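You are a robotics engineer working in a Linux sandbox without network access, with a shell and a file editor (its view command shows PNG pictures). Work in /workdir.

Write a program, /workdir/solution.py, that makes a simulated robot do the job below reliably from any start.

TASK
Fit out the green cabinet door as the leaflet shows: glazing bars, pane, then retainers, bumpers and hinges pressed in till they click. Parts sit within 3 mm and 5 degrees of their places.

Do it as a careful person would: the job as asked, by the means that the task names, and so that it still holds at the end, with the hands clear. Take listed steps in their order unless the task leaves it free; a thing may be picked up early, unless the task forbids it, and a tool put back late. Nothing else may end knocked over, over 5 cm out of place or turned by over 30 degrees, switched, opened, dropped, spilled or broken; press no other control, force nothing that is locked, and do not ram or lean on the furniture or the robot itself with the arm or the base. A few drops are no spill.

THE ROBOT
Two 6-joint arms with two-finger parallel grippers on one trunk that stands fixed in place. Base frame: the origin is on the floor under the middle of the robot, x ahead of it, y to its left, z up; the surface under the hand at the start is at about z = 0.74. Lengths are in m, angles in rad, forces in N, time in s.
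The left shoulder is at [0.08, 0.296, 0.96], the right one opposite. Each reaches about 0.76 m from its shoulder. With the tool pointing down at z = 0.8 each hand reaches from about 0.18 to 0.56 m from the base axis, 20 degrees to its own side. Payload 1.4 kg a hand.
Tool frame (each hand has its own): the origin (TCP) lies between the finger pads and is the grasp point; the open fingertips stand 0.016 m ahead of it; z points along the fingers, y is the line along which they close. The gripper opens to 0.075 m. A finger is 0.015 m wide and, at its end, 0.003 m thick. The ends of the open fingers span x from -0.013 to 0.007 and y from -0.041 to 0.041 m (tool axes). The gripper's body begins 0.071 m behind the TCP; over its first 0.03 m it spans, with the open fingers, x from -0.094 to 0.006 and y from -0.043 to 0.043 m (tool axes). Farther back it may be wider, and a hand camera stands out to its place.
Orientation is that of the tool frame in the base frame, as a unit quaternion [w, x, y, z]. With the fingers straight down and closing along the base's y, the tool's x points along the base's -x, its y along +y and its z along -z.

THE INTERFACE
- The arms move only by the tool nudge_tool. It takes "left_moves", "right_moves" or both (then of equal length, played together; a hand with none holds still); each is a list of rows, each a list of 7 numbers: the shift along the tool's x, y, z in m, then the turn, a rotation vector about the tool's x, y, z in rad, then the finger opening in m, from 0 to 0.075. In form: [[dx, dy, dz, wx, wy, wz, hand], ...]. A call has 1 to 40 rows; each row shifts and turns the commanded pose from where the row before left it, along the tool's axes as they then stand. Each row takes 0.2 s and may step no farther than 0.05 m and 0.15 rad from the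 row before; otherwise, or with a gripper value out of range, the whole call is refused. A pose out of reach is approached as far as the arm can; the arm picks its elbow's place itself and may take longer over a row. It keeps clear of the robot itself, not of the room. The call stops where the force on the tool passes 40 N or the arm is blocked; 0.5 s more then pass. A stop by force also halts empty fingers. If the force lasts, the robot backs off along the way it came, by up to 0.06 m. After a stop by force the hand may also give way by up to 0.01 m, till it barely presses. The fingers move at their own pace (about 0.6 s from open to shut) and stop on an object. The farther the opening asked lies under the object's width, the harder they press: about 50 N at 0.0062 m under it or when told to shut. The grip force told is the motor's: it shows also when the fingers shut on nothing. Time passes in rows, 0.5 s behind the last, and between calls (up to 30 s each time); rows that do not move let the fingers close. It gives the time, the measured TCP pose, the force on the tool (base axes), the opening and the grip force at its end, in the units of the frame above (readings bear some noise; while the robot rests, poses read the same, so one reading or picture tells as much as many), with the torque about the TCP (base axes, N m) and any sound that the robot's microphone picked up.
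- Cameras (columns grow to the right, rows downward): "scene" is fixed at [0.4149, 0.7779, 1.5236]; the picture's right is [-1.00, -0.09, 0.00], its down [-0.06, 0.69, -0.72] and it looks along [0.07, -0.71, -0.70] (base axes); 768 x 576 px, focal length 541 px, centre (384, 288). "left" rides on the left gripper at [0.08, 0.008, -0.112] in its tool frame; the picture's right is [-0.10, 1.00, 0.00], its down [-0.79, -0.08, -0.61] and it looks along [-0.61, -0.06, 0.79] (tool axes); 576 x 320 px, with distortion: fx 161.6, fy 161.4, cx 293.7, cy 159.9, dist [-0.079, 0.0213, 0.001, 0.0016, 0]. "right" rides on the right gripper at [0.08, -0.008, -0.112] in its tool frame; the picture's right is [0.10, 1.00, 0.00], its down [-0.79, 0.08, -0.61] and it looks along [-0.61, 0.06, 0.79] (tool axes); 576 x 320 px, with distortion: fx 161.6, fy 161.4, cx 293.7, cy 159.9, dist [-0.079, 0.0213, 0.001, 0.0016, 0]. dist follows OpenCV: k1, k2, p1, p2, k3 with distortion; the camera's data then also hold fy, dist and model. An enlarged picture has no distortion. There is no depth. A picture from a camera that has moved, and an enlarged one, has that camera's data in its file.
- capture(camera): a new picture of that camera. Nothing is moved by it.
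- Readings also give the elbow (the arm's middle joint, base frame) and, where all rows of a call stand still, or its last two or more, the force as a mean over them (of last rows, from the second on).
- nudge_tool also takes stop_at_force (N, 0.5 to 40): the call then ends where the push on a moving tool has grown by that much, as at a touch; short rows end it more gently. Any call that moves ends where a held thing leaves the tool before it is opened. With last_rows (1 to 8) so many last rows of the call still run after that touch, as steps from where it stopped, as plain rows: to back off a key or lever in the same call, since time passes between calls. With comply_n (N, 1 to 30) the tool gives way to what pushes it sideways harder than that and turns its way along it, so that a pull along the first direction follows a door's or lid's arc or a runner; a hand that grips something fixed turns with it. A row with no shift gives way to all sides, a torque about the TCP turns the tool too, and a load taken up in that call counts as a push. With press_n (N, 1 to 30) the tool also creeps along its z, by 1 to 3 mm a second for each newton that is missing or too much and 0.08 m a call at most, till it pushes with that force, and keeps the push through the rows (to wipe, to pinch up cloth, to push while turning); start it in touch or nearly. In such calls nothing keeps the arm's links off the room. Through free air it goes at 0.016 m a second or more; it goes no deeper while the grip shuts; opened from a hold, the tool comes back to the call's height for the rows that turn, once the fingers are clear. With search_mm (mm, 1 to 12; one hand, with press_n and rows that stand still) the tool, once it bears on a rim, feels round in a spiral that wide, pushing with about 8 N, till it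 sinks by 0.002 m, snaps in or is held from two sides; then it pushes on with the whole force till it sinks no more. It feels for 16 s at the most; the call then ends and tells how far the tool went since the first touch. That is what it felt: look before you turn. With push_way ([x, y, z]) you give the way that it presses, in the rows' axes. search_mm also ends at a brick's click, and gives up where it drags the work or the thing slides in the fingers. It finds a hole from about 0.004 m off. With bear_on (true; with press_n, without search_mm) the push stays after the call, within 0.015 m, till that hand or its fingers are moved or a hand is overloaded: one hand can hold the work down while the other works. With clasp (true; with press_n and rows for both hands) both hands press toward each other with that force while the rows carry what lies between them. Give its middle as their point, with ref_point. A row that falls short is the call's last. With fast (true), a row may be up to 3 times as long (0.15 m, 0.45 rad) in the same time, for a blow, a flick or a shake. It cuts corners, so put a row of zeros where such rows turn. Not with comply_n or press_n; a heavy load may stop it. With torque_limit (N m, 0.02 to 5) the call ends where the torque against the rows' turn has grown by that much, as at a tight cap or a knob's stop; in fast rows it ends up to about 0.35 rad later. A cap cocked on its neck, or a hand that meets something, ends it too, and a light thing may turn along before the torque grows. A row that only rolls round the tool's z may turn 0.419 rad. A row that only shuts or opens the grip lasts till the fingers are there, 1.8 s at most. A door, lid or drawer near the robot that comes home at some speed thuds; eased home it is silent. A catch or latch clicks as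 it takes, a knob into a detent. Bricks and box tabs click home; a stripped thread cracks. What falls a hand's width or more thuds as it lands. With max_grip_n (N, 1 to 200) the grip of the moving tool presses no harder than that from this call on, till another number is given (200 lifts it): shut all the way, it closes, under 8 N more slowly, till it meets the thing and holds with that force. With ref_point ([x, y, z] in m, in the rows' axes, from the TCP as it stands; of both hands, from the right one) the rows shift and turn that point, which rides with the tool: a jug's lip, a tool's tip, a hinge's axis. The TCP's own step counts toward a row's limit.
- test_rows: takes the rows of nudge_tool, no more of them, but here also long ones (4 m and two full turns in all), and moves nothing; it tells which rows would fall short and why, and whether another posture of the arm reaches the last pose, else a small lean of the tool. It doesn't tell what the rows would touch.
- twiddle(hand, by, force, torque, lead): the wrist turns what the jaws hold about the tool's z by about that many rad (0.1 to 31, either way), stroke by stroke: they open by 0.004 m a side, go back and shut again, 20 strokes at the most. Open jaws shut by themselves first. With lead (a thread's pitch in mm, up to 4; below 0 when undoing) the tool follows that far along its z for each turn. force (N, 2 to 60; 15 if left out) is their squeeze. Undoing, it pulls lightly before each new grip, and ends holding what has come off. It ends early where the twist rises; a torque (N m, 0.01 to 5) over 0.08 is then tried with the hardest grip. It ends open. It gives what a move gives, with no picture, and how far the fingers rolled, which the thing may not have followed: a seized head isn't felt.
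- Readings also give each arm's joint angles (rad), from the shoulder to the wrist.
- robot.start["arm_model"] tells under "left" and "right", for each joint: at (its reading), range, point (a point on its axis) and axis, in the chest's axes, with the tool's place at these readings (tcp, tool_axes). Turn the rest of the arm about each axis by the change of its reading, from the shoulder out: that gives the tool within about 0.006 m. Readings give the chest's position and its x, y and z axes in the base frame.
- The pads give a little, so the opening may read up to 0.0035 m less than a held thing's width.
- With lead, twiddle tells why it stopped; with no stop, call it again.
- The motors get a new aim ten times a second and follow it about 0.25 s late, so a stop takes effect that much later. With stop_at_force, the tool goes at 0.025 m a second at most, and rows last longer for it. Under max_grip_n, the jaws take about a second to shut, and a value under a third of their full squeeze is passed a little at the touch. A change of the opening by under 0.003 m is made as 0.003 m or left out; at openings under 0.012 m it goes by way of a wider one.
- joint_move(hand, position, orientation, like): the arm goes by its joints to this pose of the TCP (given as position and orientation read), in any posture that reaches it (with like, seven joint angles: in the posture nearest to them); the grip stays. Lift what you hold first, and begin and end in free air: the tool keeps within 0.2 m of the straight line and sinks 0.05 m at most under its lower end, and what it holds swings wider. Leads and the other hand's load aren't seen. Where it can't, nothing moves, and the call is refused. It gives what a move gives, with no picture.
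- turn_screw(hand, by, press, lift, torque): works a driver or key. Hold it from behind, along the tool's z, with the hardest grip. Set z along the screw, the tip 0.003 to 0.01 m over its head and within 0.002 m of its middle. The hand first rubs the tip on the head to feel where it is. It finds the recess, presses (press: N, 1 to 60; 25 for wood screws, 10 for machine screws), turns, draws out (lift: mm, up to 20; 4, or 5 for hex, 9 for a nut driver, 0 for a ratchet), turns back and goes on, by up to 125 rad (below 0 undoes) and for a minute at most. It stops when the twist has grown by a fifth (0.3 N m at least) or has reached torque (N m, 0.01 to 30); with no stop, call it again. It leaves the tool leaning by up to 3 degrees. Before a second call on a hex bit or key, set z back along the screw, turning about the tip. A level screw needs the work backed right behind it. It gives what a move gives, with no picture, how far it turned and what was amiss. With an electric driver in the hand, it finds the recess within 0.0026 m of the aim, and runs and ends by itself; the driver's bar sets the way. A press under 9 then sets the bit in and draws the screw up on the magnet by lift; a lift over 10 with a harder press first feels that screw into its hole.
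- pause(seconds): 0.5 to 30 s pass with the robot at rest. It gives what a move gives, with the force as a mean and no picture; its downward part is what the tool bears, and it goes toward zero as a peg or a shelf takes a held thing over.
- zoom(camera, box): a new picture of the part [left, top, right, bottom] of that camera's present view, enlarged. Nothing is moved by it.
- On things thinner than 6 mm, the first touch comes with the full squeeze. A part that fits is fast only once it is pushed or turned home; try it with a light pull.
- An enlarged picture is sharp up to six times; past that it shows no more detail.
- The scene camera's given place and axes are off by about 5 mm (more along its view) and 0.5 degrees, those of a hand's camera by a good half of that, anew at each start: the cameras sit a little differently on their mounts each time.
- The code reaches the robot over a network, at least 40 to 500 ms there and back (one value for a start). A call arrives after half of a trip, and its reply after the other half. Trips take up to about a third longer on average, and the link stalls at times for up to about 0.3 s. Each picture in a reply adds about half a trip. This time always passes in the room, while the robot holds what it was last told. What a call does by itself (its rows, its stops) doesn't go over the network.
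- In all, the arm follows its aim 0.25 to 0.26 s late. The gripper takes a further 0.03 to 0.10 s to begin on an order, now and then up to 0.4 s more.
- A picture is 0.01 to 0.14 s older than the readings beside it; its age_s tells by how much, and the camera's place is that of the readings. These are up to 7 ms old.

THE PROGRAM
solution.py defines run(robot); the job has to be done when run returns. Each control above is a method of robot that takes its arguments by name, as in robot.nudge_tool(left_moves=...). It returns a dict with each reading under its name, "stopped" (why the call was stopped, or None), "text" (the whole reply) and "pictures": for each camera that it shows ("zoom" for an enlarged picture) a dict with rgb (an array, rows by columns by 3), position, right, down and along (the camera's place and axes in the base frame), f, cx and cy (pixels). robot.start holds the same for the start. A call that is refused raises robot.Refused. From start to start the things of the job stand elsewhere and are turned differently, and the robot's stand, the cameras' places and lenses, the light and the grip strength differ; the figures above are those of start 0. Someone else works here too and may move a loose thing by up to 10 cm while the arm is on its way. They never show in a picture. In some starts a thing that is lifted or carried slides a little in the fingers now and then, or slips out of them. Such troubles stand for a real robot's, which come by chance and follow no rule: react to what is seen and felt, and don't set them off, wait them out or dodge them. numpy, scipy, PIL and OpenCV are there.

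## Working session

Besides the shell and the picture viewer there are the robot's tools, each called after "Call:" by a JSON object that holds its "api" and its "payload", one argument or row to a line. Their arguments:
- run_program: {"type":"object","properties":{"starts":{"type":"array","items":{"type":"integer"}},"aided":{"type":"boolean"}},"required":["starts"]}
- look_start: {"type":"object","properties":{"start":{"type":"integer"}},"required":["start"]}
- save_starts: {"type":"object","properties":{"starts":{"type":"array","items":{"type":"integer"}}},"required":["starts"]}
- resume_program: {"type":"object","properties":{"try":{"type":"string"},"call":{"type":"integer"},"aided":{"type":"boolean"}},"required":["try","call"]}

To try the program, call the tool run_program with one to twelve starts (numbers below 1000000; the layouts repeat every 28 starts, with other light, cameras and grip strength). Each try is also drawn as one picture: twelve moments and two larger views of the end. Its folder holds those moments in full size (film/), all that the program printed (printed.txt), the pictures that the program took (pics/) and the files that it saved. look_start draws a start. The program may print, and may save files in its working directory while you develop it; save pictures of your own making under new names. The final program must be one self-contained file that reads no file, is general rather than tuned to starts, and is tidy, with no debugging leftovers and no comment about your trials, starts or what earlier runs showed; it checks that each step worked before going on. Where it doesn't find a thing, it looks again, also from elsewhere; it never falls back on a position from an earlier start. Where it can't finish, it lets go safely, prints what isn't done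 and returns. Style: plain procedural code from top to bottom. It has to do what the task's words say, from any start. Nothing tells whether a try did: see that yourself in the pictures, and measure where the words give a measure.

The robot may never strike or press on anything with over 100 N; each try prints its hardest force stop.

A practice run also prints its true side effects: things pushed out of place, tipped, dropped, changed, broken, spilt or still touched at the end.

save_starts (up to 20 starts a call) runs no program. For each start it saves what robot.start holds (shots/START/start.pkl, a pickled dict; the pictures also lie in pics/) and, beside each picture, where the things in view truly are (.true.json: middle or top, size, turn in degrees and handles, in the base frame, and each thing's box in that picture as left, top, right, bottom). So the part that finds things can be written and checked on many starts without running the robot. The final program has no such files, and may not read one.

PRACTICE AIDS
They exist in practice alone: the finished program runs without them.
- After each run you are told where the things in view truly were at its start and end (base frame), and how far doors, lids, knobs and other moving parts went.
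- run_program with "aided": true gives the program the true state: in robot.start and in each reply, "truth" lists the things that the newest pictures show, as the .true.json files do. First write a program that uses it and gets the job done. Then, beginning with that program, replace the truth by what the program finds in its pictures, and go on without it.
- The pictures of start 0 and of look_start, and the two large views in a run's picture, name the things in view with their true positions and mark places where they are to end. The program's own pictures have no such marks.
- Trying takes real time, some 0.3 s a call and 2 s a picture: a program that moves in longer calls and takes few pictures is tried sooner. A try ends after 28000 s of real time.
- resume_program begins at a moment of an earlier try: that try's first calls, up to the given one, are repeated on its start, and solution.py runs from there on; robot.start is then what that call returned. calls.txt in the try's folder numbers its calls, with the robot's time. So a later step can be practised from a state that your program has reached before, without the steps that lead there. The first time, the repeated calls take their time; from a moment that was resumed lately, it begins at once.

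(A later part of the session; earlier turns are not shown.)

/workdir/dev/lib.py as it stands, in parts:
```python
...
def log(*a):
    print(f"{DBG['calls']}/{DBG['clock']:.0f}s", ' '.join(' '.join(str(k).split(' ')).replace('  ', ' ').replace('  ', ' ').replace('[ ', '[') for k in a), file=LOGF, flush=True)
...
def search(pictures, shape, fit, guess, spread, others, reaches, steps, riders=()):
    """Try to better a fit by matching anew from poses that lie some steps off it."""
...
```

```bash
cd /workdir; cat src/c_arm.py
```

```text
# ---------------------------------------------------------------- the arms

JOINTS = [0, 1, 3, 4, 5, 6]
DEAD_BAND = np.array([4.5, 14.5, 9.5, 10.5, 9.5, 8.5]) * 1e-3  # rad that an aim leads its joint before friction gives
BACKLASH = np.array([3.3, 0, 0, 0, 1.3, 1.3]) * 1e-3  # rad, each way
STIFFNESS = np.array([80.0, 80, 80, 10, 10, 10])  # N m a rad
OPEN = 0.075
TABLE = 0.74
BENT = 0.66  # rad of elbow to plan for: a straight arm trips the force stop
FINGERTIP = np.array([6, 0, 15.5]) * MM  # the fingers' lowest corner when the tool leans
# What the readings get wrong: the base's pose, joint offsets, joint scales, sag and the tool's place.
ERROR_SPREAD = np.r_[0.05, 0.05, 0.008, 0.003, 0.003, 0.15, np.full(6, 0.05), np.full(6, 0.008),
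                     0.01, 0.015, 0.01, 0.005, np.full(3, 0.002)]


def make_hand(robot, name):
    model = robot.start['arm_model'][name]
    chest = np.array(robot.start['chest position'])
    axes = np.array(model['axis'])[JOINTS]
    home = from_axes(model['tool_axes'], model['tcp'] + chest)
    at = np.array(model['at'])[JOINTS]
    lens = robot.start['pictures'][name]
    hand = dict(robot=robot, name=name, side=1 if name == 'left' else -1, at=at, home=home, lens=lens,
                limits=np.array(model['range'])[JOINTS], points=np.array(model['point'])[JOINTS] + chest,
                axes=axes / np.linalg.norm(axes, axis=1)[:, None],
                mount=inv(home) @ from_axes([lens['right'], lens['down'], lens['along']], lens['position']),
                aim=at, aim_pose=home, q=at, slack=np.zeros(6), grip=OPEN, clicked=False, gain=np.ones(3),
                base=flat(0, 0, -TABLE), errors=np.zeros(len(ERROR_SPREAD)), sightings=[], fix=np.zeros(6),
                held=None, adrift=False, mishaps=0, dropped=False, wary=False)
    take_reading(hand, robot.start)
    return hand


def chain(hand, q):
    """The tool's pose in the base frame, and a point on each joint's axis with that axis."""
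    T, points, axes = np.eye(4), [], []
    for point, axis, angle in zip(hand['points'], hand['axes'], q - hand['at']):
        points.append(apply(T, point))
        axes.append(T[:3, :3] @ axis)
        R = rot(axis * angle)
        T = T @ pose(R, point - R @ point)
    return T @ hand['home'], np.array(points), np.array(axes)


def jacobian(hand, q, point=(0, 0, 0), frame=np.eye(4)):
    T, points, axes = chain(hand, q)
    return np.vstack([frame[:3, :3] @ np.cross(axes, apply(T, point) - points).T, frame[:3, :3] @ axes.T])


def true_angles(hand, q, errors):
    T, points, axes = chain(hand, q)
    lever = np.cross(apply(T, [-0.044, 0, -0.12]) - points, -UP)
    load = (lever * axes).sum(1)[1:5] / [0.3, 0.3, 0.12, 0.12]
    return q + errors[6:12] + errors[12:18] * (q - hand['at']) + np.r_[0, errors[18:22] * load, 0]


def modelled(hand, q, errors):
    """Where the tool is in the door's frame when its links stand at the read angles q."""
    base = moved(hand['base'], errors[:6])
    return base @ chain(hand, true_angles(hand, q, errors))[0] @ flat(*errors[22:])


def tool_at(hand, q):
    return shifted(modelled(hand, q, hand['errors']), hand['fix'])


def links(hand):
    return hand['q'] + hand['slack']


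def tool(hand):
    return tool_at(hand, links(hand))


def camera(hand):
    return tool(hand) @ hand['mount']


def true_jacobian(hand, q, point=(0, 0, 0)):
    return jacobian(hand, true_angles(hand, q, hand['errors']), point, moved(hand['base'], hand['errors'][:6]))


def calibrate(hand):
    """Fit the arm's errors to all poses in which its camera has seen the door."""
    weight = 1 / np.array([0.001, 0.001, 0.001, 0.004, 0.004, 0.004])

    def misses(errors):
        seen = [gap(modelled(hand, q, errors), T) * weight for q, T in hand['sightings']]
        return np.concatenate(seen + [errors / ERROR_SPREAD])

    for _ in range(2):
        errors = hand['errors']
        miss = misses(errors)
        J = np.array([misses(errors + step) - miss for step in np.eye(len(errors)) * 1e-5]).T / 1e-5
        hand['errors'] = errors - np.linalg.lstsq(J, miss, rcond=None)[0]


def solve(hand, goal, q=None, elbow=0.47):
    """The read angles that put the tool at the goal, or None if the arm cannot get there."""
    q = (hand['q'] if q is None else q).copy()
    low, high = hand['limits'][:, 0] + 0.04, hand['limits'][:, 1] - 0.01
    low[2] = elbow
    for _ in range(40):
        miss = gap(tool_at(hand, q), goal)
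        if np.abs(miss).max() < 2e-5:
            return q
        J = true_jacobian(hand, q)
        step = np.linalg.solve(J.T @ J + 1e-5 * np.eye(6), J.T @ miss)
        q = np.clip(q + step * min(1, 0.4 / np.abs(step).max()), low, high)
    return None


def leaning(point, yaw, tilt):
    """The tool with its fingertips at a point, facing along yaw and leaning back from upright by tilt."""
    R = rot([0, 0, yaw]) @ rot([0, -tilt, 0]) @ np.diag([-1.0, 1, -1])
    return pose(R, point - R @ FINGERTIP)


def from_base(hand, x, y, z, yaw, tilt):
    """A tool pose given in the robot's base frame, with y and yaw (degrees) to the hand's own side."""
    base = moved(hand['base'], hand['errors'][:6])
    return base @ leaning(np.array([x, hand['side'] * y, z]), hand['side'] * np.radians(yaw), np.radians(tilt))


def foot_of(hand):
    return apply(moved(hand['base'], hand['errors'][:6]), hand['points'][0])[:2]


def outward(hand, point):
    """The yaw of the line from the arm's foot to a point."""
    x, y = point[:2] - foot_of(hand)
    return np.arctan2(y, x)


def listen(hand, reply):
    hand['clicked'] |= 'snap' in reply['text'] or 'click' in reply['text']


def take_reading(hand, reply):
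    """Merge the read angles and the finer read position into one set of joint angles."""
    name = hand['name']
    q = np.array(reply[name + '_joint angles'])[JOINTS]
    read = pose(Rotation.from_quat(np.roll(reply[name + '_orientation'], -1)).as_matrix(), reply[name + '_position'])
    weight = np.array([6, 6, 6, 0.8, 0.8, 0.8])
    J = jacobian(hand, q) * weight[:, None]
    q = q + np.linalg.solve(J.T @ J + np.eye(6), J.T @ (gap(chain(hand, q)[0], read) * weight))
    hand['slack'] = np.clip(hand['slack'] - (q - hand['q']), -BACKLASH, BACKLASH)
    listen(hand, reply)
    hand.update(q=q, width=reply[name + '_grip_width'])
    note_reply(hand, reply)  #D


def play(hand, aims, fast=False):
    """Send the motors through these joint aims. False if the robot stopped or fell short on the way."""
    rows = []
    for aim in aims:
        start = hand['aim_pose']
        way = gap(start, chain(hand, aim)[0])
        count = int(max(np.linalg.norm(way[:3]) / 0.045, np.linalg.norm(way[3:]) / 0.14) / (3 if fast else 1)) + 1
        for k in range(1, count + 1):
            following = shifted(start, way * k / count)
            rows.append([*between(hand['aim_pose'], following).tolist(), float(hand['grip'])])
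            hand['aim_pose'] = following
        hand['aim'] = aim
    for first in range(0, len(rows), 40):
        reply = hand['robot'].nudge_tool(**{hand['name'] + '_moves': rows[first:first + 40]}, fast=fast)
        take_reading(hand, reply)
        if reply['stopped'] or 'out of reach' in reply['text']:
            hand.update(aim=hand['q'], aim_pose=chain(hand, hand['q'])[0], adrift=True)
            if 'left the tool' in reply['text']:
                hand.update(held=None, dropped=True)
                raise Trouble('a part slipped out of the %s hand' % hand['name'])
            return False
    return True


def reach(hand, goal, q=None):
    q = solve(hand, goal, q)
    if q is None:
        raise Trouble('a pose is out of reach')
    return q


def has_room(hand, goals):
    """Whether the arm keeps clear of the robot's own body through these poses."""
    path = [solve(hand, goal, hand['at']) for goal in goals]
    if any(q is None for q in path):
        return False
    poses = [hand['aim_pose']] + [chain(hand, q)[0] for q in path]
    rows = [[*between(A, B).tolist(), float(hand['grip'])] for A, B in zip(poses, poses[1:])]
    DBG['calls'] += 1  #D
    return 'body' not in hand['robot'].test_rows(**{hand['name'] + '_moves': rows})['text']


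def follow(hand, path, load=0.0):
    """Run through joint angles, leading each joint by its friction and by the load it is to bear."""
    aims, lead, previous = [], hand['aim'] - hand['q'], links(hand)
    for q in path:
        moving = np.abs(q - previous) > 0.0003
        resting = np.clip(lead, -0.6 * DEAD_BAND, 0.6 * DEAD_BAND)
        lead = np.where(moving, np.sign(q - previous) * (DEAD_BAND + BACKLASH), resting)
        aims.append(q + lead - np.where(moving, 0, hand['slack']) + load)
        previous = q
    if not play(hand, aims):
        raise Trouble('the %s arm was stopped' % hand['name'])


def load_for(hand, point, force, torque=(0, 0, 0)):
    """How far the aims must lead the soft joints for a point of the tool to push with this force."""
    return true_jacobian(hand, hand['q'], point).T @ np.r_[force, torque] / STIFFNESS


def eased(count):
    return (1 - np.cos(np.pi * np.arange(1, count + 1) / count)) / 2


def reset_aim(hand, q):
    """Stops and changes of grip can shift the motors' aim, so give it anew, at angles where the arm stands freely."""
    T = chain(hand, q)[0]
    orientation = np.roll(Rotation.from_matrix(T[:3, :3]).as_quat(), 1)
    try:
        reply = hand['robot'].joint_move(hand=hand['name'], position=T[:3, 3].tolist(),
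                                         orientation=orientation.tolist(), like=np.insert(q, 2, 0).tolist())
    except hand['robot'].Refused:
        return
    take_reading(hand, reply)
    aim = hand['q'] if reply['stopped'] else q
    hand.update(aim=aim, aim_pose=chain(hand, aim)[0], adrift=bool(reply['stopped']))


def travel(hand, goal):
    """Go to a far pose by the joints."""
    if hand['adrift']:
        reset_aim(hand, hand['q'])
    hand['fix'] = np.zeros(6)
    start, end = links(hand), reach(hand, goal)
    count = int(max(np.abs(end - start).max() / 0.075, np.linalg.norm(gap(tool(hand), goal)[:3]) / 0.025)) + 2
    follow(hand, [start + (end - start) * k for k in eased(count)])
    log('  travel lead', (hand['aim'] - hand['q']) * 1e3) if (np.abs(hand['aim'] - hand['q']) > 2.5 * DEAD_BAND).any() else None  #D


def glide(hand, goal, step=0.012):
    """Go to a near pose in a straight line, cutting across any stretch that is out of reach."""
    start, path = tool(hand), [links(hand)]
    way = gap(start, goal)
    for k in eased(int(max(np.linalg.norm(way[:3]) / step, np.linalg.norm(way[3:]) / 0.06)) + 2)[:-1]:
        q = solve(hand, shifted(start, way * k), path[-1])
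        path.append(path[-1] if q is None else q)
    path.append(reach(hand, goal, path[-1]))
    follow(hand, path[1:])
    return path[-1]


def hover(hand, goal):
    """Glide down through free air, and take what the joints then lack as an error in the motors' aim."""
    if tool(hand)[2, 3] < goal[2, 3] + 0.01:
        glide(hand, raised(goal, 0.02))
    lack = glide(hand, goal) - links(hand)
    drift = np.sign(lack) * np.clip(np.abs(lack) - 0.004, 0, 0.03)
    log('  hover', lack * 1e3) if np.abs(lack).max() > 0.01 else None  #D
    if drift.any():
        hand.update(aim=hand['aim'] - drift, aim_pose=chain(hand, hand['aim'] - drift)[0], adrift=True)


def drawn_in(hand, goal):
    """The goal, brought toward the robot as far as the arm's reach demands; along the fingers, where that helps."""
    ahead, out = unit(np.cross(goal[:3, 1], UP)), flat(0, 0, 0, outward(hand, goal[:3, 3]))[:3, 0]
    back = -ahead if ahead @ out > 0.5 else -out
    for distance in (0, 0.01, 0.025, 0.05, 0.08):
        nearer = flat(*distance * back) @ goal
        if solve(hand, nearer, elbow=BENT) is not None:
            return nearer
    raise Trouble('a pose is out of reach')


def rise(hand, height):
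    glide(hand, drawn_in(hand, raised(tool(hand), height)), height / 4)


def fine_angles(hand, goal, point):
    """Angles that put a point of the tool where the goal has it, leaving the two coarsest joints as they stand."""
    q, coarse, fine = reach(hand, goal), [0, 2], [1, 3, 4, 5]
    J = true_jacobian(hand, q, point) * np.array([1, 1, 1, 0.03, 0.03, 0.1])[:, None]
    change = np.zeros(6)
    change[coarse] = (links(hand) - q)[coarse]
    change[fine] = np.linalg.lstsq(J[:, fine], -J @ change, rcond=None)[0]
    return q + change


def come_down(hand, goal, point, above, below):
    """Line the tool up over the goal and lower it steadily. Friction allows no small steps, so all have a run-up."""
    way = gap(tool(hand), raised(goal, above))
    if np.linalg.norm(way[:2]) > 0.003 or way[2] < -0.03:
        glide(hand, raised(goal, above))
    for _ in range(3):
        q = fine_angles(hand, goal, point)
        off = np.abs(q - links(hand)) > np.array([np.inf] * 4 + [0.002, 0.003])
        if off.any():
            back = np.where(off, q - DEAD_BAND - 0.02, hand['q'])
            play(hand, [back, back, np.where(off, q + DEAD_BAND + BACKLASH, hand['q'])])
    high, low = (np.r_[fine_angles(hand, raised(goal, height), point)[:4], links(hand)[4:]]
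                 for height in (above + 0.004, -below))
    count = int((above + below) / 0.002) + 3
    follow(hand, [high] + [high + (low - high) * k / count for k in range(count + 1)])


def set_grip(hand, opening):
    hand.update(grip=opening, adrift=True)
    play(hand, [hand['q']] * 3)
```

```bash
cd /workdir; cat src/b_shapes.py src/e_look.py
```

```text
# ---------------------------------------------------------------- shapes, in mm

WOOD, GREEN, DARK, HOLE, WHITE, GREY, METAL, BLUE, GLASS, HAND, VAGUE = range(11)
# How each surface looks beside the table top: the coolness of its hue, its log brightness and their spreads.
LOOKS = np.array([[0, -0.1, 0.15, 0.35], [1.25, -0.6, 0.3, 0.45], [0.9, -1.4, 0.6, 0.45], [0.1, -0.6, 0.3, 0.6],
                  [0.75, 0.15, 0.2, 0.45], [1.0, -0.5, 0.2, 0.4], [0.85, 0.2, 0.2, 0.4], [2.4, -0.5, 0.5, 0.5],
                  [0.6, -0.1, 0.25, 0.4]])
SIDE_LOOK = {GREEN: DARK}


def box(x, y, z, look):
    low, high = np.sort(np.array([x, y, z], float) * MM).T
    corners = np.array([[a, b, c] for a in (low[0], high[0]) for b in (low[1], high[1]) for c in (low[2], high[2])])
    lines = [(corners[i], corners[i | k]) for i in range(8) for k in (1, 2, 4) if not i & k]
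    planes = np.c_[np.r_[np.eye(3), -np.eye(3)], np.r_[-high, low]]
    return dict(planes=planes, lines=lines, corners=corners, look=look)


def cylinder(x, y, radius, z, look):
    solid = box((x - radius, x + radius), (y - radius, y + radius), z, look)
    return dict(solid, planes=solid['planes'][[2, 5]], lines=[], round=np.array([x, y, radius, *z]) * MM)


def hull(points, look):
    points = np.array(points, float) * MM
    return dict(planes=np.unique(ConvexHull(points).equations.round(7), axis=0), lines=[], corners=points, look=look)


def gripper_shape(opening):
    shape = [box((-100, 10), (-52, 52), (-200, -62), HAND)]
    for s in (1, -1):
        cuts = [[(x, s * (opening / MM / 2 + y), z) for x in xs for y in ys] for z, xs, ys in
                ((17, (-4, 7.8), (-0.6, 3.5)), (-8, (-20, 8), (-0.6, 8.5)), (-66, (-92, 9), (-0.6, 35)))]
        shape += [hull(cuts[0] + cuts[1], HAND), hull(cuts[1] + cuts[2], HAND)]
    return shape


# The door's frame is the frame of all places: its origin lies on the table under the door's middle,
# x points to the hinge side and y along the door.
TOP, LEDGE, NOTCH = 22, 17, 5
SHORT_BARS = [-41, 41]
RETAINER_HOLES = [(0, -137), (87, 0), (0, 137), (-87, 0)]
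BUMPER_HOLES = [(-105, -155), (-105, 155)]
CUPS = [(107.4, -110), (107.4, 110)]


def door_shape():
    shape = []
    for s in (1, -1):
        shape += [box((s * 80, s * 130), (-180, 180), (0.8, TOP), GREEN),
                  box((-130, 130), (s * 130, s * 180), (0.8, TOP), GREEN),
                  box((s * 72, s * 80), (-130, 130), (0.8, NOTCH), GREEN),
                  box((-80, 80), (s * 122, s * 130), (0.8, NOTCH), GREEN)]
        shape += [box((s * 72, s * 80), y, (0.8, LEDGE), GREEN) for y in ((-130, -48.6), (-33.4, 33.4), (48.6, 130))]
        shape += [box(x, (s * 122, s * 130), (0.8, LEDGE), GREEN) for x in ((-80, -7.6), (7.6, 80))]
        shape += [box((s * 90, s * 145), (t * 140, t * 195), (0, 14), VAGUE) for t in (1, -1)]
    face = (TOP, TOP + 0.01)
    shape += [cylinder(x, y, 3.25, face, HOLE) for x, y in RETAINER_HOLES + BUMPER_HOLES]
    for x, y in CUPS:
        shape += [cylinder(x, y, 17.55, face, HOLE)]
        shape += [cylinder(x - 9.5, y + d, 4.05, face, HOLE) for d in (24.5, -24.5)]
    return shape


DOOR = door_shape()
BAR = (-6.85, 6.85)  # what shows of a bar's width between its bevels
LONG_BAR = [box((-128, 128), BAR, (0, 6), GREEN)] + [
    box(x, BAR, (1.5, 12), GREEN) for x in ((-129.5, -48.6), (-33.4, 33.4), (48.6, 129.5))]
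SHORT_BAR = [box((-79.5, 79.5), BAR, (6, 12), GREEN)] + [
    box((s * 7.6, s * x), BAR, (z, 12), GREEN) for s in (1, -1) for x, z in ((78, 0), (79.5, 1.5))]
PANE = [box((-129, 129), (-79, 79), (0, 4), GLASS), box((-24, 24), (-30, 30), (4.3, 4.31), BLUE),
        box((-24, 24), (-1.5, 1.5), (4, 34), BLUE)]
RETAINER = [cylinder(0, 0, r, z, WHITE) for r, z in (
    (2.1, (0, 10)), (3, (0.9, 10)), (12.4, (10, 12.7)), (7, (10, 23.6)), (6.2, (10, 24.8)))]
BUMPER = [cylinder(0, 0, r, z, GREY) for r, z in ((2.4, (0.6, 11)), (3, (2, 11)), (8, (10.8, 20)), (7.3, (10.8, 21.2)))]
HINGE = [cylinder(0, 0, 17.2, (0, 12), VAGUE), box((-18.9, 2.1), (-32.4, 32.4), (12, 13.5), METAL),
         cylinder(0, 0, 18.2, (12, 13.5), METAL), box((-5, 8), (-6, 6), (13, 26), VAGUE),
         box((-2, 12), (-8, 8), (24, 79.5), VAGUE)] + [cylinder(-9.5, y, 3.8, (1.6, 12), WHITE) for y in (24.5, -24.5)]
# A hinge that has toppled lies on the rim of its cup and the tip of its arm; its x runs through the flange's middle.
TOPPLED = pose(rot([0, np.radians(94), 0]), [0, 0, -0.0075])
TOPPLED_HINGE = [box((0, 12), (-15, 15), (-25.5, 9.5), VAGUE), box((13, 14.5), (-32.4, 32.4), (-10.5, 10.5), WOOD),
                 box((14, 26), (-6, 6), (-14, -9), METAL), box((26, 79), (-8.3, 8.3), (-23.5, -11), WOOD),
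                 box((26, 79), (-8.3, 8.3), (-11, -10.99), METAL)] + [
    box((2.8, 13), (y - a, y + a), (1.5 - b, 1.5 + b), WHITE) for y in (24.5, -24.5) for a, b in ((3.6, 2), (2, 3.6))]
BLOCK_TOP = [cylinder(0, 0, 22, (0, 9.9), WOOD)]


# ---------------------------------------------------------------- looking

def snap(hand, window):
    """An enlarged picture of a window of the hand's camera, balanced on the table's colour."""
    reply = hand['robot'].zoom(camera=hand['name'], box=[float(k) for k in window])
    listen(hand, reply)
    shot = reply['pictures']['zoom']
    sample = shot['rgb'][::4, ::4].reshape(-1, 3) + 1.0
    wood = sample[(sample[:, 0] > 1.5 * sample[:, 2]) & (sample[:, 0] > sample[:, 1]) & (sample[:, 0] > 70)]
    if len(wood) > 0.15 * len(sample):
        hand['gain'] = WOOD_RGB / np.median(wood, axis=0)
    picture = dict(rgb=(shot['rgb'] * hand['gain']).astype(np.float32), f=shot['f'],
                   centre=np.array([shot['cx'], shot['cy']]) - 0.5)
    note_picture(hand, picture, shot)  #D
    return picture


def whole_view(hand):
    height, width = hand['lens']['rgb'].shape[:2]
    return snap(hand, [0, 0, width, height])


def close_up(hand, points, margin):
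    """A picture of just these points of the door's frame, with a margin in pixels."""
    lens = hand['lens']
    size = np.array(lens['rgb'].shape[1::-1])
    seen = apply(inv(camera(hand)), np.atleast_2d(points))
    seen[:, 2] = np.maximum(seen[:, 2], np.maximum(0.02, np.linalg.norm(seen[:, :2], axis=1) / 2.2))
    K = np.array([[lens['f'], 0, lens['cx']], [0, lens['fy'], lens['cy']], [0, 0, 1]])
    pixels = cv2.projectPoints(seen, np.zeros(3), np.zeros(3), K, np.array(lens['dist'], float))[0][:, 0]
    low, high = np.clip(pixels.min(0) - margin, 0, size), np.clip(pixels.max(0) + margin, 0, size)
    half = size / 2 * np.clip(((high - low) / size).max(), 1 / 6, 1)
    middle = np.clip((low + high) / 2, half, size - half)
    return snap(hand, np.clip(np.r_[middle - half, middle + half], 0, np.r_[size, size]))


def own_bodies(hand):
    """The gripper and what it holds, as its camera sees them."""
    T = inv(hand['mount'])
    held = hand['held']
    return [(gripper_shape(hand['width']), T)] + ([(held['kind']['shape'], T @ held['pose'])] if held else [])


def sight_door(hand, fitted, pictures, spread=(0.003, 0.012), reaches=(9, 5, 3, 2), learn=False):
    """Correct the hand's idea of its pose by the door in these pictures."""
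    view, others = camera(hand), own_bodies(hand)
    covariance = spread_about(view[:3, 3], np.repeat(spread, 3))
    fit = best_of(match(pictures, DOOR, inv(view), covariance, others, reaches[k:], fitted) for k in (0, 1))
    if fit['share'] < 0.8 and spread[0] > 0.01:
        steps = np.eye(6)[:2] * 1.5 * spread[0]
        fit = search(pictures, DOOR, fit, inv(view), covariance, others, reaches[1:], steps, fitted)
    seen = inv(fit['pose']) @ inv(hand['mount'])
    log('  door', round(fit['share'], 2), fit['count'], gap(tool(hand), seen) * 1e3)  #D
    if fit['share'] < (0.68 if learn else 0.45) or fit['count'] < 80:
        return False
    if learn:
        hand['sightings'].append((links(hand), seen))
        calibrate(hand)
    hand['fix'] = gap(modelled(hand, links(hand), hand['errors']), seen)
    return True


def fingertip_pixels(pictures):
    """The two fingertips, which stay dark in all pictures while the room behind them changes."""
    first = pictures[0]
    brightest = 0
    for picture in pictures:
        shift = np.c_[np.eye(2), first['centre'] - picture['centre']]
        brightest = np.maximum(brightest, cv2.warpAffine(picture['rgb'][..., 0], shift, first['rgb'].shape[1::-1],
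                                                         borderMode=cv2.BORDER_REPLICATE))
    brightest = cv2.GaussianBlur(brightest, (0, 0), 0.8)
    dark = brightest < (np.percentile(brightest, 4) + np.median(brightest)) / 2
    labels = cv2.connectedComponents(cv2.morphologyEx(dark.astype(np.uint8), cv2.MORPH_OPEN, np.ones((3, 3))))[1]
    touching = np.bincount(labels[-3], minlength=3)
    tips = []
    for label in np.argsort(-touching[1:])[:2] + 1:
        rows, columns = np.nonzero(labels == label)
        if touching[label] < 20 or np.ptp(columns[rows < rows.min() + 12]) > 22:
            return None
        tips.append([columns[rows < rows.min() + 4].mean(), rows.min() - 0.5])
    return np.array(sorted(tips))


def place_camera(hand, pictures):
    """Find the camera's true place on the gripper from where it sees the open fingertips."""
    tips = fingertip_pixels(pictures)
    if tips is None:
        return False
    directions = rays(pictures[0], tips) @ hand['mount'][:3, :3].T
    across = [np.eye(3) - np.outer(d, d) / (d @ d) for d in directions]
    ends = [FINGERTIP + [0, s * (hand['width'] / 2 + 1.3 * MM), 0] for s in (-1, 1)]
    place = np.linalg.solve(sum(across), sum(A @ end for A, end in zip(across, ends)))
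    log('mount', tips.ravel(), (place - hand['mount'][:3, 3]) @ hand['mount'][:3, :3] * 1e3, [round(float(np.linalg.norm(A @ (end - place))) * 1e3, 2) for A, end in zip(across, ends)])  #D
    if np.linalg.norm(place - hand['mount'][:3, 3]) > 0.04 or np.linalg.norm(across[0] @ (ends[0] - place)) > 0.001:
        return False
    change = flat(*(hand['mount'][:3, 3] - place))
    hand['mount'] = pose(hand['mount'][:3, :3], place)
    hand['sightings'] = [(q, T @ change) for q, T in hand['sightings']]
    return True


def fit_door(hand, picture):
    """The best fit of the door anywhere in a picture, or None."""
    eye, others, spread, fits = camera(hand), own_bodies(hand), [0.04] * 3 + [0.12] * 3, []
    steps = np.diag([0.025, 0.025, 0.02, 0, 0, 0.15])[[1, 0, 5, 2, 1, 0]]
    for place, _ in candidates(picture, eye, DOOR, GREEN, TOP * MM, np.radians(range(0, 180, 12)), others, 0.005, 2):
        guess = inv(eye) @ place
        fits.append(match([picture], DOOR, guess, spread, others, (20, 12, 8, 5, 3, 2)))
    if not fits:
        return None
    fit = best_of(fits)
    fit = search([picture], DOOR, fit, fit['pose'], spread, others, (12, 8, 5, 3, 2), steps)
    fits = [match([picture], DOOR, fit['pose'] @ flat(0, 0, 0, turn), spread, others, (5, 3, 2)) for turn in (0, np.pi)]
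    log('door fits', [(round(f['share'], 2), f['count']) for f in fits])  #D
    return best_of(fits)


def find_door(hand):
    """Look for the door from above and make its frame the hand's frame."""
    for view in ((0.40, 0.06, 1.0, -30, 12), (0.36, 0.10, 0.96, -20, 20),
                 (0.42, 0.2, 1.0, -50, 20), (0.40, 0.3, 1.0, 0, 15)):
        travel(hand, from_base(hand, *view))
        fit = fit_door(hand, whole_view(hand))
        if fit and fit['share'] > 0.72 and fit['count'] > 200:
            door = camera(hand) @ fit['pose']
            hand['base'] = inv(flat(door[0, 3], door[1, 3], 0, yaw_of(door))) @ hand['base']
            hand['sightings'].append((links(hand), inv(fit['pose']) @ inv(hand['mount'])))
            calibrate(hand)
            return
    raise Trouble('the door was not found')


def get_bearings(hand):
    """Find the door, then learn the arm's errors and its camera's place from several views of it."""
    def fingertips():
        x, y = hand['lens']['cx'], hand['lens']['cy']
        return snap(hand, [x - 90, y - 62, x + 90, y + 38])

    hand['grip'], fingers = OPEN, []
    for view in ((0.32, 0.42, 0.98, 10, 0), (0.34, 0.33, 0.94, 0, 0), (0.30, 0.22, 0.92, 0, 0)):
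        travel(hand, from_base(hand, *view))
        fingers.append(fingertips())
    find_door(hand)
    views = ((0.40, 0.08, 0.88, -25, 12), (0.47, 0.06, 0.88, -75, 30), (0.43, 0.03, 0.86, 0, 33),
             (0.50, 0.02, 0.88, -35, 47), (0.40, 0.14, 0.92, -50, 35))
    placed = False
    for k, view in enumerate(views + views):
        if k >= len(views) and placed and len(hand['sightings']) >= 4:
            break
        travel(hand, from_base(hand, *view))
        pictures = [whole_view(hand)]
        if sight_door(hand, [], pictures, (0.015, 0.05), (16, 10, 6, 3)):
            pictures.append(close_up(hand, [[x, y, 0.02] for x in (-0.02, 0.13) for y in (-0.12, 0.12)], 0))
            sight_door(hand, [], pictures, reaches=(4, 3, 2), learn=True)
        if not placed:
            fingers.append(fingertips())
            placed = place_camera(hand, fingers)
    if not placed or len(hand['sightings']) < 4:
        raise Trouble('the %s hand could not get its bearings' % hand['name'])
    calibrate(hand)
    log('errors', hand['errors'] * 1e3, 'door in base', inv(moved(hand['base'], hand['errors'][:6]))[:3, 3] * 1e3)  #D
    for q, T in hand['sightings']: log('  res', gap(modelled(hand, q, hand['errors']), T) * 1e3)  #D


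def park(hand):
    goal = from_base(hand, 0.32, 0.42, 0.98, 25, 10)
    if np.linalg.norm(gap(tool(hand), goal)[:3]) > 0.03:
        travel(hand, goal)
```

```bash
cd /workdir; grep -h "  set " runs/0[5-7]*/log.txt | awk '{print}' | head -5; python3 - <<'E'
import glob,re
import numpy as np
vals=[]
for f in sorted(glob.glob('/workdir/runs/0[4-7]*/log.txt')):
    L=open(f).read().splitlines()
    last=''
    for l in L:
        if 'PICK' in l: last=l
        if '  set ' in l:
            m=re.search(r'set \[([^\]]*)\]',l)
            if m:
                v=np.array(m.group(1).replace(',',' ').split(),float)
                vals.append((f.split('/')[3],re.search(r'PICK \w+ ([a-z ]+)',last).group(1),v))
print(len(vals))
for f,k,v in vals:
    if abs(v[2])>3 or np.hypot(v[0],v[1])>5: print(f,k,v)
E
```

```text
67/95s  set [-0.2 0.6 2.4 -4.3 -0.7 0.8] [2.5, 0.7, 3.3]
71/110s  set [4.3 -1. 5.8 -12. -38.3 11.8] [-6.4, -1.1, 5.5]
77/111s  set [-1.2 3.1 1.4 12.6 6.5 0.2] [3.9, 1.0, 0.8]
466/721s  set [-0.2 -0.9 1.7 1. 3. -4.8] [6.6, -7.9, -1.0]
536/829s  set [0.3 -2.1 0.7 0.5 0.6 -4. ] [5.8, -5.8, 0.5]
168
044_start102 long bar  [-1.9 -2.4 -5.5 -5.3  4.3 -1. ]
048_start62 short bar  [  0.2  -6.4  -0.3 -10.4   6.2 -26.1]
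051_start63 toppled hinge  [  4.3  -1.    5.8 -12.  -38.3  11.8]
055_start59 hinge  [ 1.6 -2.2  3.6 -5.  -6.4 -4.5]
055_start59 toppled hinge  [ -0.9   0.3   5.1 -10.2 -15.1  21.1]
056_start63 toppled hinge  [  1.5  -0.1   5.8  -6.  -13.6   4.3]
072_start60 long bar  [ 2.8  4.3  1.3 10.8 -6.3  0.2]
073_start141 hinge  [  24.7  -17.7   33.4  -50.3 -113.4    3.1]
073_start142 hinge  [  25.3  -16.6   31.5  -62.2 -103.3   11.1]
073_start143 hinge  [  24.3  -17.2   32.   -52.8 -105.6   15.2]
```

```bash
cd /workdir; cat src/d_see.py; ls runs | tail -8; grep -n "DROPPED\|TROUBLE\|cand" runs/073_start140/log.txt | cut -c1-200 | head -40
```

```text
# ---------------------------------------------------------------- matching shapes to pictures

WOOD_RGB = np.array([175.0, 130.0, 78.0])


def project(picture, points):
    return points[..., :2] / np.maximum(points[..., 2:], 1e-3) * picture['f'] + picture['centre']


def rays(picture, pixels):
    return np.c_[(pixels - picture['centre']) / picture['f'], np.ones(len(pixels))]


def appearance(rgb):
    level = np.log(rgb + 6)
    return np.stack([1 - (level[..., 0] - level[..., 2]) / 0.77, level[..., 1] - np.log(136)], -1)


def entry(solid, eye, directions):
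    """How far along each ray it enters the convex solid."""
    planes = solid['planes']
    rate = planes[:, :3] @ directions.T
    rate[rate == 0] = 1e-12
    t = -(planes[:, :3] @ eye + planes[:, 3])[:, None] / rate
    near, far = np.where(rate < 0, t, 0).max(0), np.where(rate > 0, t, np.inf).min(0)
    if 'round' in solid:
        off = eye[:2] - solid['round'][:2]
        a, b = directions[:, 0] ** 2 + directions[:, 1] ** 2 + 1e-12, directions[:, :2] @ off
        root = np.sqrt(np.maximum(b * b - a * (off @ off - solid['round'][2] ** 2), 0))
        near, far = np.maximum(near, (-b - root) / a), np.minimum(far, (-b + root) / a)
    return np.where((near < far) & (near > 0), near, np.inf)


def cast(bodies, directions):
    """Depth and look of what each ray meets. A body is a shape and its pose before the camera."""
    depth, look = np.full(len(directions), np.inf), np.full(len(directions), WOOD)
    for shape, T in bodies:
        eye, local = inv(T)[:3, 3], directions @ T[:3, :3]
        for solid in shape:
            t = entry(solid, eye, local)
            hit = np.flatnonzero(t < depth)
            on_top = eye[2] + t[hit] * local[hit, 2] > solid['corners'][-1, 2] - 2e-5
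            if solid['look'] == GREEN:
                # A painted side that is seen at a glancing angle mirrors what lies behind it.
                face = (solid['planes'] @ np.c_[eye + t[hit, None] * local[hit], np.ones(len(hit))].T).argmax(0)
                shows = on_top | (np.abs(local[hit, face % 3]) > 0.1 * np.linalg.norm(local[hit], axis=1))
                hit, on_top = hit[shows], on_top[shows]
            look[hit] = np.where(on_top, solid['look'], SIDE_LOOK.get(solid['look'], solid['look']))
            depth[hit] = t[hit]
    return depth, look


def outline(shape, eye):
    """Points along all edges of a shape, and the edges' directions there."""
    points, tangents = [], []
    for solid in shape:
        lines = list(solid['lines'])
        if 'round' in solid:
            x, y, r, low, high = solid['round']
            a = np.linspace(0, 2 * np.pi, int(2 * np.pi * r / (0.5 * MM)), endpoint=False)
            for z in (low, high):
                points.append(np.c_[x + r * np.cos(a), y + r * np.sin(a), np.full(len(a), z)])
                tangents.append(np.c_[-np.sin(a), np.cos(a), 0 * a])
            toward = np.arctan2(eye[1] - y, eye[0] - x)
            aside = np.arccos(min(1, r / np.hypot(eye[0] - x, eye[1] - y)))
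            for b in (toward - aside, toward + aside):
                lines.append([np.array([x + r * np.cos(b), y + r * np.sin(b), z]) for z in (low, high)])
        for p, q in lines:
            count = int(np.linalg.norm(q - p) / (0.7 * MM)) + 1
            points.append(p + np.outer((np.arange(count) + 0.5) / count, q - p))
            tangents.append(np.tile((q - p) / np.linalg.norm(q - p), (count, 1)))
    return np.vstack(points), np.vstack(tangents)


def visible_edges(picture, shape, T, others):
    """The edge points that show in the picture: point, pixel, normal and the looks on both sides."""
    points, tangents = outline(shape, inv(T)[:3, 3])
    seen = apply(T, points)
    pixels = project(picture, seen)
    size = np.array(picture['rgb'].shape[1::-1])
    keep = (seen[:, 2] > 0.02) & (pixels > 6).all(1) & (pixels < size - 7).all(1)
    points, seen, pixels = points[keep], seen[keep], pixels[keep]
    along = project(picture, seen + 1e-5 * tangents[keep] @ T[:3, :3].T) - pixels
    along /= np.linalg.norm(along, axis=1)[:, None] + 1e-12
    bodies = [(shape, T)] + others
    cells = np.c_[pixels // 4, seen[:, 2] // 0.003, np.arctan2(along[:, 1], along[:, 0]) % np.pi // 0.5]
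    keep = np.unique(cells @ [1, 1e3, 1e6, 1e9], return_index=True)[1]
    keep = keep[cast(bodies, rays(picture, pixels[keep]))[0] > seen[keep, 2] - 0.7 * MM]
    points, pixels, normals = points[keep], pixels[keep], along[keep, ::-1] * [1, -1]
    beside = np.vstack([pixels + k * normals for k in (-2.5, -0.15, 0.15, 2.5)])
    look = cast(bodies, rays(picture, beside))[1].reshape(4, -1)
    keep = (look[0] == look[1]) & (look[2] == look[3]) & (look[1] != look[2]) & (look < HAND).all(0)
    return points[keep], pixels[keep], normals[keep], look[1, keep], look[2, keep]


def find_edges(picture, pixels, normals, inner, outer, reach):
    """How far along its normal each edge really lies, and whether it was found at all."""
    s = np.arange(-reach - 3, reach + 3.01, 0.5)
    profile = 0
    for k in (-1.2, 0, 1.2):
        at = ((pixels + k * normals[:, ::-1] * [1, -1])[:, None] + s[:, None] * normals[:, None]).astype(np.float32)
        strip = cv2.remap(picture['rgb'], at[..., 0], at[..., 1], cv2.INTER_CUBIC, borderMode=cv2.BORDER_REPLICATE)
        profile = profile + strip / 3
    profile = np.maximum(profile, 0)
    looks = appearance(profile)
    before, after = looks[:, :-10], looks[:, 10:]
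    inner, outer = LOOKS[inner][:, None], LOOKS[outer][:, None]
    wanted = (outer - inner)[..., :2]
    telling = wanted / (outer ** 2 + inner ** 2)[..., 2:]
    step = ((after - before) * telling).sum(2) / (wanted * telling).sum(2)
    unlike = (((after - outer[..., :2]) / outer[..., 2:]) ** 2
              + ((before - inner[..., :2]) / inner[..., 2:]) ** 2).sum(2) / 6
    change = profile[:, 8:] - profile[:, :-8]
    slope = ((profile[:, 6:-2] + profile[:, 5:-3] - profile[:, 3:-5] - profile[:, 2:-6]) * change).sum(2)
    slope /= np.linalg.norm(change, axis=2) + 1
    middle = slope[:, 1:-1]
    peak = (middle >= slope[:, :-2]) & (middle > slope[:, 2:]) & (middle > 6) & (step > 0.25)
    score = peak * np.minimum(step, 1) * np.sqrt(np.abs(middle)) / (1 + unlike) / (1 + 0.5 * (s[5:-5] / reach) ** 2)
    i, j = np.arange(len(pixels)), score.argmax(1) + 1
    a, b, c = slope[i, j - 1], slope[i, j], slope[i, j + 1]
    return s[j + 4] + 0.25 * (c - a) / np.maximum(2 * b - a - c, 1e-6), score.max(1) > 0


def match(pictures, shape, guess, spread, others, reaches, riders=(), start=None):
    """Fit a shape's pose before the camera to its edges in pictures taken from one place.

    spread is the guess's uncertainty along the shape's axes, others are bodies that stay put and riders
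    bodies that move with it. Gives the pose, the share of edges that agree (of all, and of those that
    run in the worst direction), their count and a score.
    """
    T = guess if start is None else start
    prior = np.diag(1 / np.square(spread)) if np.ndim(spread) == 1 else np.linalg.inv(spread)
    for reach in reaches:
        found, expected = [np.zeros((0, 7))], np.zeros((2, 2))
        for picture in pictures:
            around = list(others) + [(rider, T @ place) for rider, place in riders]
            points, pixels, normals, inner, outer = visible_edges(picture, shape, T, around)
            if len(points):
                offset, ok = find_edges(picture, pixels, normals, inner, outer, reach)
                edges = pixels + offset[:, None] * normals
                picture['dbg'][id(shape)] = (pixels, edges, ok)  #D
                slack = np.maximum(1, picture['f'] * 0.22 * MM / apply(T, points)[:, 2:])
                found.append(np.c_[points, rays(picture, edges)[:, :2], normals * picture['f'] / slack][ok])
                expected += normals.T @ normals
        points, edges, normals = np.split(np.vstack(found), [3, 5], axis=1)
        if len(points) < 6:
            return dict(pose=T, share=0.0, weakest=0.0, count=0, score=0.0)
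        for scale in np.geomspace(reach, max(reach / 6, 0.6), 8):
            seen = apply(T, points)
            miss = ((edges - seen[:, :2] / seen[:, 2:]) * normals).sum(1)
            pull = np.c_[normals, -(normals * seen[:, :2]).sum(1) / seen[:, 2]] / seen[:, 2:] @ T[:3, :3]
            J = np.c_[pull, np.cross(points, pull)]
            weight = 1 / (1 + (miss / scale) ** 2) ** 2 / max(scale, 1.5) ** 2
            info = J.T @ (J * weight[:, None]) + prior
            T = moved(T, np.linalg.solve(info, J.T @ (weight * miss) + prior @ between(T, guess)))
    agreeing, away = normals[np.abs(miss) < 1.5], between(T, guess)
    agreeing /= np.linalg.norm(agreeing, axis=1)[:, None]
    count, share = len(agreeing), len(agreeing) / np.trace(expected)
    weakest = np.linalg.eigvals(np.linalg.solve(expected + np.eye(2), agreeing.T @ agreeing)).real.min()
    score = count * np.sqrt(share) * np.exp(-0.07 * np.sqrt(away @ prior @ away))
    return dict(pose=T, share=share, weakest=weakest, count=count, score=score)


def best_of(fits):
    return max(fits, key=lambda fit: fit['score'])


def search(pictures, shape, fit, guess, spread, others, reaches, steps, riders=()):
    """Try to better a fit by matching anew from poses that lie some steps off it."""
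    for step in steps:
        for sign in (1, -1):
            start = moved(fit['pose'], sign * np.array(step))
            fit = best_of([fit, match(pictures, shape, guess, spread, others, reaches, riders, start)])
    return fit


def surface_map(picture, kind):
    """1 where a pixel has the colour of that kind of surface."""
    rgb = cv2.GaussianBlur(picture['rgb'], (0, 0), 0.7)
    cool, bright = np.moveaxis(appearance(rgb), -1, 0)
    green = np.log((rgb[..., 1] + 6) / (rgb[..., 0] + 6))
    masks = {GREEN: (cool > 0.6) & (cool < 2) & (bright < -0.4) & (green > 0.1),
             BLUE: (cool > 1.9) & (rgb[..., 2] > 1.2 * rgb[..., 1]),
             WHITE: (cool > 0.55) & (cool < 1.3) & (bright > 0.05),
             GREY: (cool > 0.7) & (cool < 1.6) & (bright > -0.9) & (bright < 0.2) & (green < 0.14),
             METAL: (cool > 0.5) & (cool < 1.4) & (bright > -0.5)}
    return masks[kind].astype(np.float32)


def candidates(picture, camera, shape, kind, level, yaws, hidden, cell, count):
    """Likely poses of a shape that stands on the table, from a top view of its colour at one level."""
    half = int(0.5 / cell)
    ground = (np.mgrid[-half:half + 1, -half:half + 1].T * cell).reshape(-1, 2)
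    ahead = camera[:2, 2] / np.linalg.norm(camera[:2, 2])
    ground = ground + camera[:2, 3] + 0.2 * ahead
    pixels = project(picture, apply(inv(camera), np.c_[ground, np.full(len(ground), level)]))
    pixels = pixels.reshape(2 * half + 1, -1, 2).astype(np.float32)
    evidence = 2 * surface_map(picture, kind) - 1
    height, width = evidence.shape
    coarse = np.mgrid[1:width:4, 1:height:4].T
    covered = np.isfinite(cast(hidden, rays(picture, coarse.reshape(-1, 2)))[0]).reshape(coarse.shape[:2])
    evidence[cv2.resize(covered.astype(np.uint8), (width, height), interpolation=cv2.INTER_NEAREST) > 0] = 0
    top_view = cv2.remap(evidence, pixels[..., 0], pixels[..., 1], cv2.INTER_LINEAR)
    solids = [solid for solid in shape if solid['look'] == kind]
    radius = int(max(np.linalg.norm(s['corners'][:, :2], axis=1).max() for s in solids) / cell) + 7
    grid = (np.mgrid[-radius:radius + 1, -radius:radius + 1].T * cell).reshape(-1, 2)
    best, best_yaw = np.full(top_view.shape, -1.0), np.zeros(top_view.shape)
    for yaw in yaws:
        local = np.c_[grid @ rot([0, 0, yaw])[:2, :2], np.full(len(grid), -1e3)]
        inside = np.isfinite(cast([(solids, flat(0, 0, -1e3))], local)[0]).reshape(2 * radius + 1, -1)
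        distance = cv2.distanceTransform((~inside).astype(np.uint8), cv2.DIST_L2, 3)
        rim = (distance > 2) & (distance < 6)
        score = cv2.filter2D(top_view, -1, (inside / inside.sum() - rim / rim.sum()).astype(np.float32) / 2)
        best_yaw[score > best], best = yaw, np.maximum(best, score)
    found = []
    while len(found) < count and best.max() > 0.3:
        row, column = np.unravel_index(best.argmax(), best.shape)
        found.append((flat(*ground[row * (2 * half + 1) + column], 0, best_yaw[row, column]), best.max()))
        cv2.circle(best, (int(column), int(row)), 12, -1, -1)
    return found


072_start60
072_start61
072_start64
072_start65
073_start140
073_start141
073_start142
073_start143
362:519/808s DROPPED -45 61 38 y-103 t94
363:519/808s TROUBLE test drop ['120 308 40 y-116 t0', '-45 61 38 y-103 t94']
423:609/956s  cand toppled hinge [-71.3 150.3] -88 0.58
424:609/956s  cand toppled hinge [42.7 28.3] -94 0.56
425:609/956s  cand toppled hinge [-27.3 696.3] 2 0.52
427:609/956s  cand toppled hinge [-95.3 116.3] 2 0.5
428:609/956s  cand toppled hinge [-3.3 702.3] -4 0.48
429:609/956s  cand toppled hinge [54.7 680.3] 44 0.47
430:611/959s  cand toppled hinge [266.3 197.9] -100 0.63
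432:611/959s  cand toppled hinge [180.3 -130.1] -76 0.62
434:611/959s  cand toppled hinge [254.3 143.9] -100 0.6
436:611/959s  cand toppled hinge [194.3 -110.1] -94 0.58
438:611/959s  cand toppled hinge [162.3 701.9] -4 0.58
440:611/959s  cand toppled hinge [200.3 -76.1] -94 0.57
442:613/962s  cand toppled hinge [185.3 781.4] 50 0.58
444:613/962s  cand toppled hinge [151.3 683.4] 38 0.58
446:613/962s  cand toppled hinge [37.3 771.4] -94 0.57
448:613/962s  cand toppled hinge [161.3 837.4] -4 0.57
450:613/962s  cand toppled hinge [41.3 699.4] 2 0.56
452:613/962s  cand toppled hinge [-36.7 699.4] 2 0.55
454:615/966s  cand toppled hinge [-75.2 152.2] -88 0.56
455:615/966s  cand toppled hinge [-101.2 -33.8] 68 0.44
456:615/966s  cand toppled hinge [-75.2 56.2] -100 0.44
457:615/966s  cand toppled hinge [-109.2 26.2] -58 0.43
458:615/966s  cand toppled hinge [-117.2 170.2] -52 0.39
459:615/966s  cand toppled hinge [-81.2 128.2] -76 0.35
460:617/970s  cand toppled hinge [-63.7 152.8] -94 0.54
461:617/970s  cand toppled hinge [-71.7 -55.2] -88 0.54
462:617/970s  cand toppled hinge [-23.7 -103.2] -58 0.52
463:617/970s  cand toppled hinge [72.3 144.8] -88 0.51
464:617/970s  cand toppled hinge [76.3 -53.2] -94 0.51
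465:617/970s  cand toppled hinge [-93.7 116.8] 2 0.5
466:619/973s  cand toppled hinge [-60.2 157.1] -94 0.54
467:619/973s  cand toppled hinge [-90.2 119.1] 2 0.5
468:619/973s  cand toppled hinge [-80.2 59.1] 68 0.49
469:619/973s  cand toppled hinge [-106.2 -6.9] 14 0.45
470:619/973s  cand toppled hinge [-18.2 161.1] -34 0.42
471:619/973s  cand toppled hinge [-84.2 155.1] -64 0.39
472:621/977s  cand hinge [-65.8 117.7] 132 0.57
474:621/977s  cand hinge [-71.8 17.7] 96 0.53
```

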